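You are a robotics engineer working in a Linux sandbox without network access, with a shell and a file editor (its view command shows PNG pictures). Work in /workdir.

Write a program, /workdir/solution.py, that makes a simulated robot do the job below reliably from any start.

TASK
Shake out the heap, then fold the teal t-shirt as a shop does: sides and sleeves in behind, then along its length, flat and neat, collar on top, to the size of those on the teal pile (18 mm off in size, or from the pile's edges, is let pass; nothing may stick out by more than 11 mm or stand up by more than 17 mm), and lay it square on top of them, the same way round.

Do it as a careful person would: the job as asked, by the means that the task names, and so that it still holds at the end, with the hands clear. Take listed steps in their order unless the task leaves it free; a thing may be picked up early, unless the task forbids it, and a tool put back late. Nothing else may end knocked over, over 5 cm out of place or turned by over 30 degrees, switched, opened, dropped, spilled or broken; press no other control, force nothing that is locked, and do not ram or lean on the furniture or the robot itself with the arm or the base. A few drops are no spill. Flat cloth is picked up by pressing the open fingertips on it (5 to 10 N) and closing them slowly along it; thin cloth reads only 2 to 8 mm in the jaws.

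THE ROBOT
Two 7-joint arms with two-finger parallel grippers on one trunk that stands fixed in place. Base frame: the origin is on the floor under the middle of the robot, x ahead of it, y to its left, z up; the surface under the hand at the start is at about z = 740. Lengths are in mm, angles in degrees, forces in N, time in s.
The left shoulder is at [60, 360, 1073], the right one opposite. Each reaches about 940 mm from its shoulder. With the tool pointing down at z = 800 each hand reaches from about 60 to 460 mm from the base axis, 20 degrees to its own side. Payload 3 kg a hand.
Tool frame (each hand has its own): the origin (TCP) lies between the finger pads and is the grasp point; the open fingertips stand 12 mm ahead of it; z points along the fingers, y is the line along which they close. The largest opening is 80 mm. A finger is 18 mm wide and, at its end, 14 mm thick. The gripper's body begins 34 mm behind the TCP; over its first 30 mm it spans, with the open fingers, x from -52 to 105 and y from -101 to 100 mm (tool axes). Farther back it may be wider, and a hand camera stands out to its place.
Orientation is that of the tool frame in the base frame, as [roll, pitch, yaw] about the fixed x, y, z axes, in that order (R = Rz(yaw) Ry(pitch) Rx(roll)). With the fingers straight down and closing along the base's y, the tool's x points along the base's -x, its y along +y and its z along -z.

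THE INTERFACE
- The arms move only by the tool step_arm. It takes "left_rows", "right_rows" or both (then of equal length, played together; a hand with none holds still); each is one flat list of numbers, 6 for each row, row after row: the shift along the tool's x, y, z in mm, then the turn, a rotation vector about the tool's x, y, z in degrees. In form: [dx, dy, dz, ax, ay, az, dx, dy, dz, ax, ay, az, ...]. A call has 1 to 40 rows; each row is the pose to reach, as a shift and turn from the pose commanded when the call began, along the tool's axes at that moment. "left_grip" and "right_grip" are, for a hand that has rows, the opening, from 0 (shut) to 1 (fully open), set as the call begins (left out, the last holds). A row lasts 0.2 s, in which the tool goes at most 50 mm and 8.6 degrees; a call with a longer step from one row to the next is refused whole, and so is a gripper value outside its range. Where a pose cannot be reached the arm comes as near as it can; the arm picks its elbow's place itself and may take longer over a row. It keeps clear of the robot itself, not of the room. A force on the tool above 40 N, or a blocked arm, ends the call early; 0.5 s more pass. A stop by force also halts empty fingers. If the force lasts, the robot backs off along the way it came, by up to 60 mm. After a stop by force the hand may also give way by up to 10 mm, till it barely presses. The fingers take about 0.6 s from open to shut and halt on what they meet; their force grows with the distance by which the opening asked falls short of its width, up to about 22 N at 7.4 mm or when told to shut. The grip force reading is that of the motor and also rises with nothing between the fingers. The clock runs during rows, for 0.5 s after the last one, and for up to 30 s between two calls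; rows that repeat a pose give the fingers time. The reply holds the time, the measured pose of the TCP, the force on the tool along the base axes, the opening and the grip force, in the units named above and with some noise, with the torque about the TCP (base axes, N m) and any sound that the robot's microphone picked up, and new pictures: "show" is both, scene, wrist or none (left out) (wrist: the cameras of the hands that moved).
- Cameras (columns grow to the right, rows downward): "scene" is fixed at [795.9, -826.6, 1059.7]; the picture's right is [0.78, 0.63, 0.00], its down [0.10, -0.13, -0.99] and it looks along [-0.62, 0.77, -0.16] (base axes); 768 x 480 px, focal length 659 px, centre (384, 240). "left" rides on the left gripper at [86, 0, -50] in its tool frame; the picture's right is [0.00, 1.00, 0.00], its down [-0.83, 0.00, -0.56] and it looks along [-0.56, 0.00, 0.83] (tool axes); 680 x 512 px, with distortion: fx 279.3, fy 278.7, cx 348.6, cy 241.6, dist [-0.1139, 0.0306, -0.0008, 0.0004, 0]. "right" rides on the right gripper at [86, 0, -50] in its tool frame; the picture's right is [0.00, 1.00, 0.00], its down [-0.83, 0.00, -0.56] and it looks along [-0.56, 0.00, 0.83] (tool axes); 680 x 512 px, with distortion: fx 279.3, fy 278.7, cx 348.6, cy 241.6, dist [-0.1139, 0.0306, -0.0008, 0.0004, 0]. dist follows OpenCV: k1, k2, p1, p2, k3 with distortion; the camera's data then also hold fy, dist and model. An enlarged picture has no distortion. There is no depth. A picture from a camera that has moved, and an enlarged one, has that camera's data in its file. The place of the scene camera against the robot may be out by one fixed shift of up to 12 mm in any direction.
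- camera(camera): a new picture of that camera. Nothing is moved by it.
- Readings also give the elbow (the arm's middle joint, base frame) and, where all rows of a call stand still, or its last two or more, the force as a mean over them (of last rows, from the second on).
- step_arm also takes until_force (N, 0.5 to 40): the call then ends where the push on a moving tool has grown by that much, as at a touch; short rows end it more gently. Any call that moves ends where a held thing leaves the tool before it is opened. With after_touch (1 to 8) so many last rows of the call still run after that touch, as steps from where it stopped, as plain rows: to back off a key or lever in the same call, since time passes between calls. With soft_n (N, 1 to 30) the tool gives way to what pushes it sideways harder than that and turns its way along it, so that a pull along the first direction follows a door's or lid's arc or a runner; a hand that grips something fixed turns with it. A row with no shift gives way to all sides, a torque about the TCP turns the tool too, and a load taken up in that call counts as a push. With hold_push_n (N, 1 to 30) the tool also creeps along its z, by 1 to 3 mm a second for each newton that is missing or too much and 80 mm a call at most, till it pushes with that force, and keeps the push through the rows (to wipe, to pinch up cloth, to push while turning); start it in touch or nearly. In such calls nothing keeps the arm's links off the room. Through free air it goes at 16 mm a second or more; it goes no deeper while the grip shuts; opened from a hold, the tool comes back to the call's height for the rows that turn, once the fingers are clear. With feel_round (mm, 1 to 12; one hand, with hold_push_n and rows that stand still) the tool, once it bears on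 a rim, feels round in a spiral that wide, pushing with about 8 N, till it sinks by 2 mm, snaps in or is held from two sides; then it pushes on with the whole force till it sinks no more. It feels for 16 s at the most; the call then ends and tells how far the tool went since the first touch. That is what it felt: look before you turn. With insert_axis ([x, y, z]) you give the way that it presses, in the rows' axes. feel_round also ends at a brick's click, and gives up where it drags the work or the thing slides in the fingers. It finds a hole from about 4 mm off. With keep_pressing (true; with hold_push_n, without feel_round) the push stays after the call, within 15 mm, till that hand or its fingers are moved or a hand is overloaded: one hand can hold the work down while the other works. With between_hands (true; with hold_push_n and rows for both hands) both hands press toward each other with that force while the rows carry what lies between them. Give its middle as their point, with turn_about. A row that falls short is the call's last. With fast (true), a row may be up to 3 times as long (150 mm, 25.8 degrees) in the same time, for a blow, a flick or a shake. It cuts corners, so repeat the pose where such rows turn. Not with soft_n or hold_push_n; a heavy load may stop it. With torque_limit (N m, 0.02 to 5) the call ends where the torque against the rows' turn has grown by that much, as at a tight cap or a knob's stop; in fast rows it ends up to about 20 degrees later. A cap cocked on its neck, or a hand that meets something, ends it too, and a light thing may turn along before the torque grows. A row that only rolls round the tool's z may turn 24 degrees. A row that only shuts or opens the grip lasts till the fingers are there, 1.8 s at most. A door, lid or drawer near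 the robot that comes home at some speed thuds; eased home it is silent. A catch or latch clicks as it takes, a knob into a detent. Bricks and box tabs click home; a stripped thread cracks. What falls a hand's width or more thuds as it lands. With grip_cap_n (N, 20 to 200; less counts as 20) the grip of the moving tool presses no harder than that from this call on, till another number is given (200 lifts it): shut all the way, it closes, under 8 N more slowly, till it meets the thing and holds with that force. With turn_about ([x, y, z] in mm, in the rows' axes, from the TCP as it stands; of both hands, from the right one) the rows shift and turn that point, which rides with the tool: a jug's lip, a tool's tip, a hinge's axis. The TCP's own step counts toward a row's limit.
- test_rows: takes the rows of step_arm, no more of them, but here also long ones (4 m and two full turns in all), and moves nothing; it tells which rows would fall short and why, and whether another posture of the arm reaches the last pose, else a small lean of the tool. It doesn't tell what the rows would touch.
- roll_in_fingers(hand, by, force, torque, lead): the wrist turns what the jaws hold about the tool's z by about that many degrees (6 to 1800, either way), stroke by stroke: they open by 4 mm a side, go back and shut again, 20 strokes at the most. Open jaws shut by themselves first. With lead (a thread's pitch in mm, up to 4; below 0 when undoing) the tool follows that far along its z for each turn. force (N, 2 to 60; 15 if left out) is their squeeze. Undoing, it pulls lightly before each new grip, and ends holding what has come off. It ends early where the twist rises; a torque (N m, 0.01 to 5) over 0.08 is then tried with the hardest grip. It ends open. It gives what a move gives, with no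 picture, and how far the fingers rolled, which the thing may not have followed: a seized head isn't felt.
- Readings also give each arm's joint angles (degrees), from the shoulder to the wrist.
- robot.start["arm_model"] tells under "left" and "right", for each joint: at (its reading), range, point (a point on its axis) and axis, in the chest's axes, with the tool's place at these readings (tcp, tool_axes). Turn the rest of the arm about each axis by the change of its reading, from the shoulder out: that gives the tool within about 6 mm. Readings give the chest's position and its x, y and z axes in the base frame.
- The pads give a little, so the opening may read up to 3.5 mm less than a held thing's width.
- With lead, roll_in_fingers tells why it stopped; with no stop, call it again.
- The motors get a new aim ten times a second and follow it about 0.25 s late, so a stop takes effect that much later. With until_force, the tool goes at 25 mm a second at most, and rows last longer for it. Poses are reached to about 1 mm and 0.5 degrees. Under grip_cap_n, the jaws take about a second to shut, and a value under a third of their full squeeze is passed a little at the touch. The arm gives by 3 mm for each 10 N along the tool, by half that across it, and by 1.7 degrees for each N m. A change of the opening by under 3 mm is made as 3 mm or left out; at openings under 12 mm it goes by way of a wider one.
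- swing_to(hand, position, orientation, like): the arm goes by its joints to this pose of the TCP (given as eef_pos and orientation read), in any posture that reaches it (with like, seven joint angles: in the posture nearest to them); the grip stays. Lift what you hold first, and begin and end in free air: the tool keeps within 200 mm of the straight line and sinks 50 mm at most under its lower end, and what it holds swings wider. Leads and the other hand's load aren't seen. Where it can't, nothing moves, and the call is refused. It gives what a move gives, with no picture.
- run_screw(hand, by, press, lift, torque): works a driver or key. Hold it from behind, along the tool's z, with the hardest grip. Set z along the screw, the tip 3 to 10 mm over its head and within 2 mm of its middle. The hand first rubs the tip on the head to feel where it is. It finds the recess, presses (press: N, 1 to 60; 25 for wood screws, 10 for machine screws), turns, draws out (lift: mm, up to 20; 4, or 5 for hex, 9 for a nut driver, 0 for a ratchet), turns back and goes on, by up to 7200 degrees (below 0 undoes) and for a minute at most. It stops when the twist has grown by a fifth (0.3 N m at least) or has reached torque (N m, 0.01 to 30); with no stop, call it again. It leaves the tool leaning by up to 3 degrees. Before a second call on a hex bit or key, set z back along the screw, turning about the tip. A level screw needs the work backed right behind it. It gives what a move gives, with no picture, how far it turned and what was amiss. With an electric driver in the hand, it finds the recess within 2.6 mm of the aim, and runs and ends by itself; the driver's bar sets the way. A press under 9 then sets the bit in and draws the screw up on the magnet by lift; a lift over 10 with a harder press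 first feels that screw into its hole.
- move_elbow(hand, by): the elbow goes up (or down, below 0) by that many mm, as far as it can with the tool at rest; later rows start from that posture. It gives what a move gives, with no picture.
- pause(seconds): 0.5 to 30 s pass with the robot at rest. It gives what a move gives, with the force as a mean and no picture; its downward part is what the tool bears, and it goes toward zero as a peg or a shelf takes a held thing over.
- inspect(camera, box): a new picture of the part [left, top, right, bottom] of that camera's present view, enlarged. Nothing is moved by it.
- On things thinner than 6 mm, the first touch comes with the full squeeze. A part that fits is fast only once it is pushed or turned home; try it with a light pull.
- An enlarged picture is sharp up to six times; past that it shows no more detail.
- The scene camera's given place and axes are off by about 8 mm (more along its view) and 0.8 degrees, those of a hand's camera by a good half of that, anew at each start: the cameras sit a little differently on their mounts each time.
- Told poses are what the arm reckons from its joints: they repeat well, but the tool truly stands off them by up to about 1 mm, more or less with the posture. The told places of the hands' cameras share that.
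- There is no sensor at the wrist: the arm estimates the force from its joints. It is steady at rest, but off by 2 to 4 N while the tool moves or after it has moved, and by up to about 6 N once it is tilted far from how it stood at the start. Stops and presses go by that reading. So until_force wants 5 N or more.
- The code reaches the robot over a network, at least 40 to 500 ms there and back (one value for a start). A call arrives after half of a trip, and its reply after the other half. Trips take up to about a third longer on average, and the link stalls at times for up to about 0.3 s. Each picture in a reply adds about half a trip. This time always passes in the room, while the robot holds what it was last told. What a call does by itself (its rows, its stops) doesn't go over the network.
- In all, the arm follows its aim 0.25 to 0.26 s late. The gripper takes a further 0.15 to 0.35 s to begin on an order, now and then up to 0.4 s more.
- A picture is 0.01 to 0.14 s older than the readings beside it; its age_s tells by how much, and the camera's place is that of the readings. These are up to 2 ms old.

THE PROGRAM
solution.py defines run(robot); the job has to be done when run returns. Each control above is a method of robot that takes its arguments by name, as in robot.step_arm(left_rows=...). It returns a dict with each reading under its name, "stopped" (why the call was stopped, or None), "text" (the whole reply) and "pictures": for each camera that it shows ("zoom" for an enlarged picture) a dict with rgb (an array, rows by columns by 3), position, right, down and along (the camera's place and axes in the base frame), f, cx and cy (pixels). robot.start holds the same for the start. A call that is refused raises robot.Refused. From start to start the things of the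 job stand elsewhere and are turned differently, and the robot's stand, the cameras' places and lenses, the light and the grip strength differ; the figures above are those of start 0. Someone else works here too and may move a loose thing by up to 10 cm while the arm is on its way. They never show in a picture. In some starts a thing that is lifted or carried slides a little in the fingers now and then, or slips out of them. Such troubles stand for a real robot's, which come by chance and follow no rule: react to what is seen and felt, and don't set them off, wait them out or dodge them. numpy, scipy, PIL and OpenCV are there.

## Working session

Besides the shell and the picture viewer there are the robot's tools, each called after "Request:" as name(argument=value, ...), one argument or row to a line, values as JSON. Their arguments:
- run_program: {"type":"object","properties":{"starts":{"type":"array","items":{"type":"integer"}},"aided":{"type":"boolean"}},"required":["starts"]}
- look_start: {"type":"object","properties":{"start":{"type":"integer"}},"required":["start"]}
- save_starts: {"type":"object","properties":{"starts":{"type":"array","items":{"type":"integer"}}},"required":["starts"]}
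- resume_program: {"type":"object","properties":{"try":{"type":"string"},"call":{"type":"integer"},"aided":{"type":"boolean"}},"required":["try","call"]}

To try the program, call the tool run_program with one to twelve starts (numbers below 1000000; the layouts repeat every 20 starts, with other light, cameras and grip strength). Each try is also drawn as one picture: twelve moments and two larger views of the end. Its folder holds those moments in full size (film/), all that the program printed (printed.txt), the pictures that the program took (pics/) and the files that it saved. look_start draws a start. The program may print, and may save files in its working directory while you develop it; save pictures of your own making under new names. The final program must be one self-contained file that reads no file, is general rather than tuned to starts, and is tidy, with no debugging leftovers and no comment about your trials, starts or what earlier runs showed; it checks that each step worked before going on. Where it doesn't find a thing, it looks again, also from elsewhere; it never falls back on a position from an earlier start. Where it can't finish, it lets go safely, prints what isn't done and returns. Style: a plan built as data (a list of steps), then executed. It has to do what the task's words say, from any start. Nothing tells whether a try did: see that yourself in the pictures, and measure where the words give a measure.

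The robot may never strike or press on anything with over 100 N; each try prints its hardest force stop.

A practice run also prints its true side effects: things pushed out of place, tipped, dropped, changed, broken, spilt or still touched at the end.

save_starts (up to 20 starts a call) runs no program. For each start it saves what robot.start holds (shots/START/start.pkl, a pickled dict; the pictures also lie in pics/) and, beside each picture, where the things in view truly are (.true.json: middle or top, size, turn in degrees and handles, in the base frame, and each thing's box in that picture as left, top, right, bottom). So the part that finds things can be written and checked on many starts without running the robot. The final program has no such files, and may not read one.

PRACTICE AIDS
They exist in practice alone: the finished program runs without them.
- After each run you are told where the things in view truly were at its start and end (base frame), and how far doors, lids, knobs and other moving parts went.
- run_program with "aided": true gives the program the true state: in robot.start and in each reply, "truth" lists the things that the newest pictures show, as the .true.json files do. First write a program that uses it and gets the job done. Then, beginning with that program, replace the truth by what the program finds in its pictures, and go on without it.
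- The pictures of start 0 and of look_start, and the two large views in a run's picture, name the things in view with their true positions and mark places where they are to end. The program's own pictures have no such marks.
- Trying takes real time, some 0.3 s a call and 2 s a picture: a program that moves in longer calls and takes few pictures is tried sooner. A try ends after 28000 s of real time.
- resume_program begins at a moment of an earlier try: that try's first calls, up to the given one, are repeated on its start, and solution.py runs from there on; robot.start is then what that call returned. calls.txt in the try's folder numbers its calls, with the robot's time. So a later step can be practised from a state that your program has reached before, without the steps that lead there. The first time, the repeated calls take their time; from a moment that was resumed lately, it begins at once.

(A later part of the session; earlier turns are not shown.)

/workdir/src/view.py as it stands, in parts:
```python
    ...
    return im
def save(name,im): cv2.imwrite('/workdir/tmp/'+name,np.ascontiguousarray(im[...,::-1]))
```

Request:
run_program(
  starts=[6,5,14,15,9,2],
  aided=true,
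)

```text
start 6: the program ran to its end; ended at 45 s after 15 calls; force stops 0; side effects: class tee is still touched; picture: runs/005_start6/film.png
truly, at the start (base frame, mm): teal t-shirt middle [497.0, -275.0, 775.0], its own corners (two of the hem, then the upper outer ends) [[416.0, -270.0, 742.0], [492.0, -252.0, 741.0], [514.0, -373.0, 741.0], [436.0, -202.0, 743.0]], the middle of its top edge [588.0, -328.0, 741.0], 17% lying open; folded teal t-shirt middle [564.0, -666.0, 771.0], turned -86.0 degrees; folded teal t-shirt middle [575.0, -658.0, 750.0], turned -88.0 degrees
truly, at the end (base frame, mm): teal t-shirt middle [483.0, 18.0, 1123.0], its own corners (two of the hem, then the upper outer ends) [[420.0, -100.0, 1021.0], [504.0, -290.0, 1163.0], [526.0, -38.0, 930.0], [423.0, 226.0, 1124.0]], the middle of its top edge [524.0, 203.0, 1069.0], 28% lying open
g=18.8 q=[18, 15, -17, 151, 16, 15, -14]
   r p=[451.9, -76.7, 764.3] o=[-180.0, 0.0, 159.4] F=[0.3, -0.3, 1.7] w=47.8 g=0.1 q=[-5, 34, 34, 135, -49, 24, 91]
   {'name': 'teal t-shirt', 'centre': [476.0, 168.0, 758.0], 'corners': [[408.0, -51.0, 750.0], [508.0, -89.0, 748.0], [571.0, 336.0, 742.0], [458.0, 384.0, 790.0]], 'top_z': 810.0, 'own_corners': [[422.0, 134.0, 743.0], [490.0, -83.0, 742.0], [498.0, 77.0, 741.0], [424.0, 327.0, 745.0]], 'lies_open': 0.4, 'neck': [573.0, 277.0, 746.0]}
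[touch] t=39.8 wall=263 stop=stopped in row 4 (right hand): the force on the tool changed by as much as was asked; the commanded pose now lies on the row's line, as far along as the tool got
   l p=[480.9, 379.1, 801.5] o=[179.8, -0.1, -180.0] F=[-0.1, 0.3, -1.1] w=3.8 g=19.4 q=[18, 15, -17, 151, 16, 16, -14]
   r p=[453.7, -76.2, 757.2] o=[179.9, 0.0, 159.3] F=[0.9, -0.3, 3.5] w=47.8 g=0.0 q=[-4, 35, 33, 134, -50, 24, 92]
   {'name': 'teal t-shirt', 'centre': [476.0, 168.0, 758.0], 'corners': [[409.0, -51.0, 750.0], [510.0, -87.0, 750.0], [571.0, 336.0, 742.0], [458.0, 384.0, 790.0]], 'top_z': 810.0, 'own_corners': [[422.0, 134.0, 743.0], [493.0, -84.0, 742.0], [498.0, 77.0, 741.0], [424.0, 327.0, 745.0]], 'lies_open': 0.4, 'neck': [573.0, 277.0, 746.0]}
[shut] t=41.6 wall=273 stop=None
   l p=[480.9, 379.1, 801.4] o=[179.8, -0.1, -180.0] F=[-0.1, 0.0, -1.2] w=3.8 g=18.4 q=[18, 15, -17, 151, 16, 16, -14]
   r p=[453.5, -75.8, 757.0] o=[179.6, 0.0, 158.8] F=[1.6, 0.9, 5.4] w=3.0 g=30.5 q=[-4, 35, 33, 134, -50, 23, 92]
   {'name': 'teal t-shirt', 'centre': [475.0, 164.0, 758.0], 'corners': [[412.0, -68.0, 748.0], [498.0, -103.0, 755.0], [571.0, 336.0, 742.0], [458.0, 383.0, 790.0]], 'top_z': 810.0, 'own_corners': [[422.0, 133.0, 743.0], [487.0, -100.0, 742.0], [499.0, 75.0, 741.0], [424.0, 326.0, 745.0]], 'lies_open': 0.4, 'neck': [574.0, 277.0, 746.0]}
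[lifted] t=44.7 wall=289 stop=None
   l p=[479.0, 267.8, 1200.2] o=[179.9, -0.1, 179.9] F=[0.2, -5.1, -0.5] w=3.8 g=19.4 q=[26, -24, -11, 124, -5, 80, 17]
   r p=[481.7, -263.3, 1200.1] o=[179.8, -0.4, -179.6] F=[0.7, 6.6, -0.7] w=3.0 g=30.0 q=[-31, -29, 35, 123, 16, 82, -2]
   {'name': 'teal t-shirt', 'centre': [483.0, 19.0, 1123.0], 'corners': [[464.0, -268.0, 1181.0], [514.0, -294.0, 1168.0], [541.0, 243.0, 1111.0], [456.0, 272.0, 1188.0]], 'top_z': 1208.0, 'own_corners': [[407.0, -97.0, 1023.0], [504.0, -290.0, 1163.0], [528.0, -38.0, 930.0], [422.0, 228.0, 1124.0]], 'lies_open': 0.3, 'neck': [527.0, 203.0, 1069.0]}

start 5: the program ran to its end; ended at 48 s after 15 calls; force stops 0; side effects: class tee is still touched; picture: runs/005_start5/film.png
truly, at the start (base frame, mm): teal t-shirt middle [480.0, -295.0, 775.0], its own corners (two of the hem, then the upper outer ends) [[560.0, -299.0, 742.0], [484.0, -318.0, 741.0], [462.0, -197.0, 741.0], [540.0, -368.0, 743.0]], the middle of its top edge [388.0, -242.0, 741.0], 17% lying open; folded teal t-shirt middle [523.0, -676.0, 771.0], turned -83.0 degrees; folded teal t-shirt middle [535.0, -666.0, 750.0], turned -86.0 degrees
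truly, at the end (base frame, mm): teal t-shirt middle [483.0, 19.0, 1101.0], its own corners (two of the hem, then the upper outer ends) [[424.0, -22.0, 1044.0], [469.0, -270.0, 1184.0], [516.0, -113.0, 896.0], [453.0, 298.0, 1148.0]], the middle of its top edge [482.0, 136.0, 963.0], 22% lying open
.3 g=2.3 q=[22, 16, -20, 151, 20, 16, -17]
   r p=[493.8, -38.1, 764.2] o=[-179.8, -0.3, 175.6] F=[-1.7, 2.5, 2.2] w=48.0 g=0.1 q=[-2, 39, 34, 124, -45, 30, 72]
   {'name': 'teal t-shirt', 'centre': [493.0, 167.0, 759.0], 'corners': [[425.0, -18.0, 748.0], [515.0, -41.0, 751.0], [498.0, 380.0, 781.0], [445.0, 399.0, 753.0]], 'top_z': 802.0, 'own_corners': [[433.0, 85.0, 765.0], [481.0, -56.0, 746.0], [420.0, -6.0, 741.0], [449.0, 386.0, 741.0]], 'lies_open': 0.34, 'neck': [447.0, 130.0, 770.0]}
[touch] t=40.1 wall=303 stop=stopped in row 5 (right hand): the force on the tool changed by as much as was asked; the commanded pose now lies on the row's line, as far along as the tool got
   l p=[480.0, 380.7, 800.9] o=[179.9, -0.1, 180.0] F=[1.6, 0.1, -1.2] w=4.3 g=2.0 q=[22, 16, -20, 151, 20, 16, -17]
   r p=[494.7, -37.0, 755.8] o=[179.6, -0.1, 175.5] F=[-1.7, 2.2, 3.3] w=48.0 g=0.0 q=[-1, 40, 33, 123, -46, 29, 72]
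   {'name': 'teal t-shirt', 'centre': [493.0, 167.0, 758.0], 'corners': [[425.0, -18.0, 748.0], [513.0, -40.0, 751.0], [498.0, 380.0, 781.0], [444.0, 400.0, 753.0]], 'top_z': 801.0, 'own_corners': [[433.0, 85.0, 765.0], [482.0, -51.0, 742.0], [420.0, -6.0, 741.0], [449.0, 386.0, 741.0]], 'lies_open': 0.34, 'neck': [447.0, 130.0, 770.0]}
[shut] t=43.9 wall=324 stop=None
   l p=[479.9, 380.7, 800.9] o=[179.9, -0.1, 180.0] F=[1.7, -0.3, -1.3] w=4.3 g=2.9 q=[22, 16, -20, 151, 20, 16, -17]
   r p=[494.6, -36.2, 755.4] o=[-180.0, 0.2, 175.5] F=[-0.8, 1.3, 6.1] w=4.3 g=23.0 q=[0, 40, 33, 123, -46, 29, 73]
   {'name': 'teal t-shirt', 'centre': [491.0, 162.0, 758.0], 'corners': [[424.0, -25.0, 748.0], [526.0, -34.0, 741.0], [492.0, 386.0, 780.0], [445.0, 400.0, 753.0]], 'top_z': 801.0, 'own_corners': [[423.0, 87.0, 762.0], [484.0, -37.0, 741.0], [419.0, -13.0, 741.0], [449.0, 387.0, 741.0]], 'lies_open': 0.33, 'neck': [441.0, 131.0, 770.0]}
[lifted] t=47.4 wall=341 stop=None
   l p=[478.8, 267.3, 1200.2] o=[-179.9, 0.2, 179.7] F=[2.4, -6.9, -2.4] w=3.4 g=23.3 q=[32, -25, -16, 124, -7, 80, 18]
   r p=[479.5, -268.8, 1197.9] o=[179.4, 0.1, -180.0] F=[-0.2, 10.2, 0.7] w=4.3 g=22.4 q=[-33, -30, 35, 124, 18, 82, -4]
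   {'name': 'teal t-shirt', 'centre': [484.0, 19.0, 1101.0], 'corners': [[447.0, 300.0, 1161.0], [443.0, -267.0, 1193.0], [504.0, -269.0, 1187.0], [459.0, 306.0, 1157.0]], 'top_z': 1201.0, 'own_corners': [[423.0, -22.0, 1045.0], [469.0, -270.0, 1184.0], [526.0, -112.0, 897.0], [452.0, 298.0, 1147.0]], 'lies_open': 0.22, 'neck': [484.0, 136.0, 963.0]}

start 14: the program ran to its end; ended at 46 s after 15 calls; force stops 0; side effects: class tee is still touched; picture: runs/005_start14/film.png
truly, at the start (base frame, mm): teal t-shirt middle [497.0, -275.0, 775.0], its own corners (two of the hem, then the upper outer ends) [[416.0, -270.0, 742.0], [492.0, -252.0, 741.0], [514.0, -373.0, 741.0], [436.0, -202.0, 743.0]], the middle of its top edge [588.0, -328.0, 741.0], 17% lying open; folded teal t-shirt middle [538.0, -676.0, 771.0], turned -97.0 degrees; folded teal t-shirt middle [547.0, -679.0, 750.0], turned -99.0 degrees
truly, at the end (base frame, mm): teal t-shirt middle [480.0, 30.0, 1121.0], its own corners (two of the hem, then the upper outer ends) [[415.0, -58.0, 988.0], [476.0, -267.0, 1185.0], [535.0, -50.0, 943.0], [444.0, 279.0, 1115.0]], the middle of its top edge [522.0, 201.0, 1069.0], 29% lying open
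w=3.8 g=27.9 q=[4, 14, -5, 152, 5, 15, -6]
   r p=[431.8, -82.4, 765.1] o=[-180.0, 0.0, 178.9] F=[-0.1, -0.8, 1.3] w=47.7 g=0.0 q=[0, 30, 30, 139, -45, 20, 70]
   {'name': 'teal t-shirt', 'centre': [450.0, 179.0, 757.0], 'corners': [[367.0, -40.0, 747.0], [437.0, -109.0, 745.0], [524.0, 370.0, 782.0], [437.0, 395.0, 761.0]], 'top_z': 810.0, 'own_corners': [[424.0, 149.0, 741.0], [431.0, -102.0, 742.0], [512.0, 72.0, 742.0], [447.0, 378.0, 741.0]], 'lies_open': 0.46, 'neck': [537.0, 278.0, 742.0]}
[touch] t=39.7 wall=285 stop=stopped in row 5 (right hand): the force on the tool changed by as much as was asked; the commanded pose now lies on the row's line, as far along as the tool got
   l p=[478.3, 379.9, 800.3] o=[180.0, -0.2, -179.9] F=[-0.5, -1.0, -0.8] w=3.8 g=27.9 q=[4, 14, -5, 152, 5, 15, -6]
   r p=[432.3, -83.5, 754.9] o=[179.7, 0.2, 179.0] F=[0.3, -1.1, 2.0] w=47.7 g=0.6 q=[1, 31, 28, 138, -47, 19, 72]
   {'name': 'teal t-shirt', 'centre': [450.0, 179.0, 757.0], 'corners': [[367.0, -40.0, 745.0], [438.0, -109.0, 741.0], [524.0, 370.0, 782.0], [437.0, 395.0, 761.0]], 'top_z': 810.0, 'own_corners': [[424.0, 149.0, 741.0], [430.0, -102.0, 741.0], [512.0, 72.0, 742.0], [447.0, 378.0, 741.0]], 'lies_open': 0.46, 'neck': [537.0, 278.0, 742.0]}
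[shut] t=42.7 wall=302 stop=None
   l p=[478.4, 379.9, 800.2] o=[-179.9, -0.2, -179.9] F=[0.3, -1.0, -0.2] w=3.8 g=27.7 q=[4, 14, -5, 152, 5, 15, -6]
   r p=[432.3, -82.4, 754.6] o=[179.5, -0.3, 179.1] F=[-0.3, -0.2, 6.2] w=3.6 g=34.1 q=[1, 32, 28, 138, -46, 19, 71]
   {'name': 'teal t-shirt', 'centre': [453.0, 173.0, 758.0], 'corners': [[380.0, -72.0, 744.0], [469.0, -87.0, 743.0], [524.0, 370.0, 783.0], [436.0, 394.0, 761.0]], 'top_z': 810.0, 'own_corners': [[423.0, 150.0, 741.0], [430.0, -83.0, 741.0], [518.0, 70.0, 742.0], [447.0, 378.0, 741.0]], 'lies_open': 0.45, 'neck': [539.0, 275.0, 742.0]}
[lifted] t=45.7 wall=322 stop=None
   l p=[479.6, 268.3, 1200.1] o=[-179.9, -0.2, -179.9] F=[0.0, -5.2, -1.7] w=3.9 g=28.6 q=[11, -24, 1, 124, 1, 80, 12]
   r p=[477.8, -266.0, 1198.7] o=[179.7, 0.2, -179.7] F=[0.9, 4.4, -0.9] w=3.6 g=33.6 q=[-26, -29, 31, 124, 15, 81, -1]
   {'name': 'teal t-shirt', 'centre': [479.0, 31.0, 1120.0], 'corners': [[437.0, 280.0, 1117.0], [449.0, -263.0, 1186.0], [506.0, -265.0, 1190.0], [512.0, 272.0, 1185.0]], 'top_z': 1210.0, 'own_corners': [[415.0, -58.0, 988.0], [476.0, -266.0, 1186.0], [529.0, -49.0, 942.0], [445.0, 280.0, 1115.0]], 'lies_open': 0.28, 'neck': [520.0, 201.0, 1069.0]}

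start 15: the program ran to its end; ended at 51 s after 15 calls; force stops 0; side effects: class tee is still touched; picture: runs/005_start15/film.png
truly, at the start (base frame, mm): teal t-shirt middle [480.0, -295.0, 775.0], its own corners (two of the hem, then the upper outer ends) [[560.0, -299.0, 742.0], [484.0, -318.0, 741.0], [462.0, -197.0, 741.0], [540.0, -368.0, 743.0]], the middle of its top edge [388.0, -242.0, 741.0], 17% lying open; folded teal t-shirt middle [547.0, -708.0, 771.0], turned -69.0 degrees; folded teal t-shirt middle [556.0, -697.0, 750.0], turned -71.0 degrees
truly, at the end (base frame, mm): teal t-shirt middle [493.0, 28.0, 1097.0], its own corners (two of the hem, then the upper outer ends) [[435.0, -21.0, 1042.0], [474.0, -267.0, 1184.0], [523.0, -88.0, 880.0], [500.0, 275.0, 1187.0]], the middle of its top edge [491.0, 163.0, 965.0], 20% lying open
27.2 q=[13, 15, -13, 151, 13, 14, -12]
   r p=[533.2, -56.0, 763.9] o=[179.9, -0.1, -162.7] F=[0.1, -0.4, 0.5] w=48.1 g=0.1 q=[0, 40, 30, 120, -39, 30, 42]
   {'name': 'teal t-shirt', 'centre': [511.0, 157.0, 761.0], 'corners': [[460.0, -31.0, 748.0], [541.0, -72.0, 747.0], [507.0, 394.0, 796.0], [466.0, 381.0, 786.0]], 'top_z': 822.0, 'own_corners': [[440.0, 123.0, 741.0], [531.0, -71.0, 744.0], [468.0, -14.0, 741.0], [503.0, 385.0, 785.0]], 'lies_open': 0.31, 'neck': [456.0, 159.0, 754.0]}
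[touch] t=44.4 wall=318 stop=stopped in row 4 (right hand): the force on the tool changed by as much as was asked; the commanded pose now lies on the row's line, as far along as the tool got
   l p=[480.7, 379.1, 799.7] o=[-179.9, 0.1, 179.9] F=[-1.0, -0.8, 0.2] w=4.1 g=26.7 q=[13, 15, -13, 151, 13, 14, -12]
   r p=[534.9, -57.1, 757.2] o=[179.8, 0.0, -162.7] F=[-1.3, 0.0, 2.5] w=48.1 g=0.0 q=[0, 41, 29, 120, -40, 30, 42]
   {'name': 'teal t-shirt', 'centre': [512.0, 156.0, 761.0], 'corners': [[461.0, -31.0, 748.0], [541.0, -72.0, 747.0], [507.0, 394.0, 796.0], [466.0, 381.0, 786.0]], 'top_z': 822.0, 'own_corners': [[440.0, 123.0, 741.0], [531.0, -71.0, 745.0], [468.0, -14.0, 741.0], [503.0, 385.0, 785.0]], 'lies_open': 0.31, 'neck': [456.0, 159.0, 754.0]}
[shut] t=47.3 wall=336 stop=None
   l p=[480.7, 379.1, 799.7] o=[-179.9, 0.1, 179.9] F=[-0.9, -1.1, 0.4] w=4.1 g=26.9 q=[13, 15, -13, 151, 13, 14, -12]
   r p=[534.6, -57.1, 756.7] o=[179.7, 0.3, -162.9] F=[-0.8, 0.9, 5.5] w=3.3 g=26.7 q=[1, 40, 29, 120, -40, 29, 42]
   {'name': 'teal t-shirt', 'centre': [510.0, 151.0, 761.0], 'corners': [[460.0, -36.0, 748.0], [558.0, -52.0, 747.0], [507.0, 394.0, 796.0], [466.0, 381.0, 786.0]], 'top_z': 823.0, 'own_corners': [[439.0, 123.0, 741.0], [529.0, -61.0, 742.0], [468.0, -18.0, 741.0], [503.0, 385.0, 785.0]], 'lies_open': 0.32, 'neck': [454.0, 159.0, 755.0]}
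[lifted] t=50.4 wall=351 stop=None
   l p=[479.1, 268.9, 1200.3] o=[-179.8, 0.2, 179.7] F=[-1.3, -4.2, -1.5] w=4.4 g=26.7 q=[21, -24, -7, 124, -3, 80, 15]
   r p=[480.0, -265.3, 1197.9] o=[-179.8, 0.0, -179.9] F=[0.9, 5.5, -1.1] w=3.3 g=27.1 q=[-25, -28, 31, 124, 14, 81, 0]
   {'name': 'teal t-shirt', 'centre': [489.0, 29.0, 1097.0], 'corners': [[465.0, 276.0, 1173.0], [463.0, -266.0, 1184.0], [503.0, -264.0, 1183.0], [507.0, 278.0, 1187.0]], 'top_z': 1217.0, 'own_corners': [[428.0, -20.0, 1044.0], [474.0, -266.0, 1184.0], [500.0, -88.0, 880.0], [500.0, 275.0, 1187.0]], 'lies_open': 0.19, 'neck': [490.0, 164.0, 965.0]}

start 9: the program ran to its end; ended at 45 s after 15 calls; force stops 0; side effects: class tee is still touched; picture: runs/005_start9/film.png
truly, at the start (base frame, mm): teal t-shirt middle [497.0, -275.0, 775.0], its own corners (two of the hem, then the upper outer ends) [[416.0, -270.0, 742.0], [492.0, -252.0, 741.0], [514.0, -373.0, 741.0], [436.0, -202.0, 743.0]], the middle of its top edge [588.0, -328.0, 741.0], 17% lying open
truly, at the end (base frame, mm): teal t-shirt middle [479.0, 41.0, 1124.0], its own corners (two of the hem, then the upper outer ends) [[424.0, -47.0, 979.0], [474.0, -269.0, 1187.0], [539.0, -36.0, 951.0], [433.0, 280.0, 1126.0]], the middle of its top edge [510.0, 216.0, 1070.0], 30% lying open
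=25.7 q=[11, 15, -11, 150, 11, 15, -10]
   r p=[454.4, -57.5, 763.6] o=[-180.0, -0.3, -167.2] F=[-0.8, 1.7, 0.5] w=47.7 g=0.0 q=[11, 30, 22, 134, -32, 21, 48]
   {'name': 'teal t-shirt', 'centre': [456.0, 184.0, 763.0], 'corners': [[387.0, -45.0, 742.0], [464.0, -77.0, 749.0], [525.0, 379.0, 781.0], [427.0, 389.0, 741.0]], 'top_z': 816.0, 'own_corners': [[434.0, 131.0, 742.0], [456.0, -75.0, 742.0], [507.0, 63.0, 741.0], [448.0, 385.0, 745.0]], 'lies_open': 0.36, 'neck': [524.0, 281.0, 742.0]}
[touch] t=39.5 wall=269 stop=stopped in row 5 (right hand): the force on the tool changed by as much as was asked; the commanded pose now lies on the row's line, as far along as the tool got
   l p=[485.5, 377.9, 801.4] o=[-180.0, 0.2, 180.0] F=[2.2, 0.7, -0.6] w=4.4 g=26.2 q=[11, 15, -11, 150, 11, 15, -10]
   r p=[455.4, -57.0, 755.2] o=[-179.8, 0.1, -167.2] F=[-0.2, 3.2, 3.1] w=47.4 g=0.1 q=[12, 32, 20, 133, -34, 20, 49]
   {'name': 'teal t-shirt', 'centre': [456.0, 184.0, 763.0], 'corners': [[387.0, -44.0, 742.0], [465.0, -77.0, 746.0], [525.0, 379.0, 781.0], [427.0, 389.0, 741.0]], 'top_z': 816.0, 'own_corners': [[434.0, 131.0, 742.0], [456.0, -74.0, 742.0], [507.0, 63.0, 741.0], [448.0, 385.0, 745.0]], 'lies_open': 0.36, 'neck': [524.0, 281.0, 742.0]}
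[shut] t=42.0 wall=286 stop=None
   l p=[485.5, 378.0, 801.4] o=[-180.0, 0.2, 180.0] F=[2.1, 0.6, -0.6] w=4.4 g=26.0 q=[11, 15, -11, 150, 11, 15, -10]
   r p=[454.8, -56.9, 754.8] o=[180.0, 0.0, -166.8] F=[-0.6, 3.5, 6.4] w=4.1 g=18.0 q=[12, 32, 20, 133, -33, 20, 48]
   {'name': 'teal t-shirt', 'centre': [458.0, 181.0, 763.0], 'corners': [[390.0, -52.0, 741.0], [480.0, -50.0, 748.0], [525.0, 379.0, 781.0], [427.0, 389.0, 741.0]], 'top_z': 816.0, 'own_corners': [[434.0, 131.0, 741.0], [451.0, -59.0, 744.0], [509.0, 62.0, 741.0], [448.0, 385.0, 745.0]], 'lies_open': 0.37, 'neck': [524.0, 281.0, 742.0]}
[lifted] t=45.0 wall=308 stop=None
   l p=[479.6, 267.8, 1200.7] o=[-179.9, 0.3, 180.0] F=[2.0, -6.2, -0.9] w=4.8 g=25.5 q=[19, -24, -5, 124, -2, 79, 14]
   r p=[477.1, -268.5, 1198.6] o=[-179.9, 0.2, -179.9] F=[-2.0, 8.4, -0.3] w=4.1 g=18.1 q=[-13, -26, 21, 125, 9, 80, 4]
   {'name': 'teal t-shirt', 'centre': [477.0, 42.0, 1124.0], 'corners': [[421.0, 282.0, 1129.0], [452.0, -268.0, 1196.0], [504.0, -268.0, 1191.0], [517.0, 270.0, 1166.0]], 'top_z': 1215.0, 'own_corners': [[422.0, -48.0, 980.0], [474.0, -269.0, 1187.0], [527.0, -36.0, 948.0], [433.0, 282.0, 1126.0]], 'lies_open': 0.29, 'neck': [509.0, 216.0, 1070.0]}

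start 2: the program ran to its end; ended at 40 s after 15 calls; force stops 0; side effects: class tee is still touched; picture: runs/005_start2/film.png
truly, at the start (base frame, mm): teal t-shirt middle [480.0, -295.0, 775.0], its own corners (two of the hem, then the upper outer ends) [[560.0, -299.0, 742.0], [484.0, -318.0, 741.0], [462.0, -197.0, 741.0], [540.0, -368.0, 743.0]], the middle of its top edge [388.0, -242.0, 741.0], 17% lying open; folded teal t-shirt middle [498.0, -617.0, 771.0], turned -68.0 degrees; folded teal t-shirt middle [506.0, -607.0, 750.0], turned -70.0 degrees
truly, at the end (base frame, mm): teal t-shirt middle [486.0, -19.0, 1163.0], its own corners (two of the hem, then the upper outer ends) [[448.0, 4.0, 1022.0], [440.0, -282.0, 1166.0], [486.0, -265.0, 1182.0], [498.0, 269.0, 1143.0]], the middle of its top edge [477.0, 8.0, 1087.0], 22% lying open
0.5, -0.6, 1.6] w=3.1 g=29.8 q=[8, 14, -9, 152, 8, 14, -9]
   r p=[475.7, -22.2, 764.7] o=[179.6, 0.0, -164.4] F=[0.1, 1.2, 1.0] w=47.9 g=0.1 q=[25, 32, 12, 128, -16, 22, 35]
   {'name': 'teal t-shirt', 'centre': [485.0, 169.0, 762.0], 'corners': [[460.0, 380.0, 752.0], [410.0, -32.0, 746.0], [555.0, 5.0, 747.0], [510.0, 392.0, 742.0]], 'top_z': 811.0, 'own_corners': [[491.0, 173.0, 742.0], [416.0, -25.0, 742.0], [487.0, -32.0, 741.0], [495.0, 388.0, 753.0]], 'lies_open': 0.31, 'neck': [484.0, 181.0, 748.0]}
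[touch] t=35.4 wall=249 stop=stopped in row 4 (right hand): the force on the tool changed by as much as was asked; the commanded pose now lies on the row's line, as far along as the tool got
   l p=[478.9, 379.3, 800.0] o=[179.9, 0.0, 179.8] F=[0.6, -0.4, 0.9] w=3.1 g=29.8 q=[8, 14, -9, 152, 8, 14, -9]
   r p=[475.6, -22.1, 759.2] o=[179.6, 0.2, -164.3] F=[-0.4, 1.4, 2.7] w=47.9 g=0.1 q=[26, 33, 11, 128, -16, 21, 35]
   {'name': 'teal t-shirt', 'centre': [485.0, 169.0, 762.0], 'corners': [[460.0, 380.0, 752.0], [411.0, -33.0, 748.0], [554.0, 4.0, 747.0], [510.0, 392.0, 742.0]], 'top_z': 811.0, 'own_corners': [[491.0, 173.0, 742.0], [416.0, -25.0, 743.0], [487.0, -31.0, 741.0], [495.0, 388.0, 753.0]], 'lies_open': 0.31, 'neck': [484.0, 181.0, 748.0]}
[shut] t=37.2 wall=269 stop=None
   l p=[478.9, 379.4, 799.9] o=[179.9, 0.0, 179.8] F=[0.7, -0.7, 0.7] w=3.1 g=29.8 q=[8, 14, -9, 152, 8, 14, -9]
   r p=[475.6, -22.0, 758.7] o=[179.8, 0.0, -164.4] F=[-0.8, 1.8, 5.4] w=3.4 g=30.3 q=[26, 33, 11, 127, -16, 21, 35]
   {'name': 'teal t-shirt', 'centre': [485.0, 164.0, 761.0], 'corners': [[460.0, 380.0, 752.0], [425.0, -52.0, 748.0], [556.0, -6.0, 748.0], [510.0, 393.0, 742.0]], 'top_z': 811.0, 'own_corners': [[491.0, 173.0, 742.0], [427.0, -44.0, 742.0], [484.0, -21.0, 741.0], [495.0, 388.0, 753.0]], 'lies_open': 0.32, 'neck': [484.0, 181.0, 748.0]}
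[lifted] t=40.2 wall=288 stop=None
   l p=[478.7, 264.8, 1200.3] o=[180.0, 0.1, 179.3] F=[0.2, -16.0, 0.3] w=3.1 g=30.0 q=[16, -24, -2, 124, -1, 80, 13]
   r p=[477.1, -263.8, 1198.6] o=[179.8, 0.1, -179.6] F=[-0.5, 15.6, -0.7] w=3.7 g=29.7 q=[6, -24, 6, 125, 2, 79, 10]
   {'name': 'teal t-shirt', 'centre': [485.0, -19.0, 1163.0], 'corners': [[471.0, 265.0, 1176.0], [429.0, -280.0, 1172.0], [501.0, -259.0, 1196.0], [525.0, 270.0, 1147.0]], 'top_z': 1212.0, 'own_corners': [[437.0, 6.0, 1023.0], [438.0, -281.0, 1166.0], [486.0, -264.0, 1181.0], [500.0, 269.0, 1144.0]], 'lies_open': 0.23, 'neck': [478.0, 9.0, 1085.0]}
```

```bash
cd /workdir; ls runs/005_start6 runs/005_start6/pics; cat runs/005_start6/calls.txt; cat > src/mont.py <<'EOF'
import sys, glob, cv2, numpy as np
def mont(files, cols, w, out, crop=None, label=True):
    ims=[]
    for f in files:
        im=cv2.imread(f) if isinstance(f,str) else f
        if crop: im=im[crop[0]:crop[1],crop[2]:crop[3]]
        im=cv2.resize(im,(w,int(im.shape[0]*w/im.shape[1])),interpolation=cv2.INTER_AREA)
        if label and isinstance(f,str): cv2.putText(im,f.replace('runs/','').replace('pics/','').replace('.png','').replace('.jpg','').replace('start','s'),(3,14),0,0.45,(0,255,255),1)
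        ims.append(im)
    H=max(i.shape[0] for i in ims)
    ims=[np.pad(i,((0,H-i.shape[0]),(0,0),(0,0))) for i in ims]
    while len(ims)%cols: ims.append(np.zeros_like(ims[0]))
    cv2.imwrite('/workdir/tmp/'+out,np.vstack([np.hstack(ims[i:i+cols]) for i in range(0,len(ims),cols)]))
if __name__=='__main__':
    mont(sys.argv[3:],int(sys.argv[1]),int(sys.argv[2]),'m.png')
EOF
R=runs/005_start; python3 src/mont.py 4 450 ${R}6/dbg* ${R}5/dbg* ${R}2/dbg* ${R}14/dbg* ${R}6/pics/009* ${R}5/pics/009* ${R}14/pics/015_s*.png ${R}15/pics/015_s*.png 2>&1 | tail -1;  python3 src/mont.py 4 450 ${R}6/dbg* ${R}5/dbg* ${R}2/dbg* ${R}14/dbg* $(ls ${R}6/pics/*.png | tail -12)
```

```text
runs/005_start6:
calls.txt
dbg00_tail.png
dbg01_tail.png
film
film.png
pics
printed.txt
solution.py

runs/005_start6/pics:
000_left.json
000_left.png
000_right.json
000_right.png
000_scene.json
000_scene.png
006_left.json
006_left.png
008_left.json
008_left.png
010_left.json
010_left.png
012_left.json
012_left.png
012_right.json
012_right.png
016_right.json
016_right.png
018_right.json
018_right.png
019_right.json
019_right.png
021_left.json
021_left.png
021_right.json
021_right.png
021_scene.json
021_scene.png
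1 3.6 s step_arm
2 7.6 s step_arm
3 13.6 s step_arm
4 13.7 s camera
5 18.0 s step_arm
6 19.8 s step_arm
7 22.0 s step_arm
8 23.7 s step_arm
9 28.9 s step_arm
10 34.8 s step_arm
11 34.9 s camera
12 38.3 s step_arm
13 39.8 s step_arm
14 41.6 s step_arm
15 44.7 s step_arm
AttributeError: 'NoneType' object has no attribute 'shape'
```

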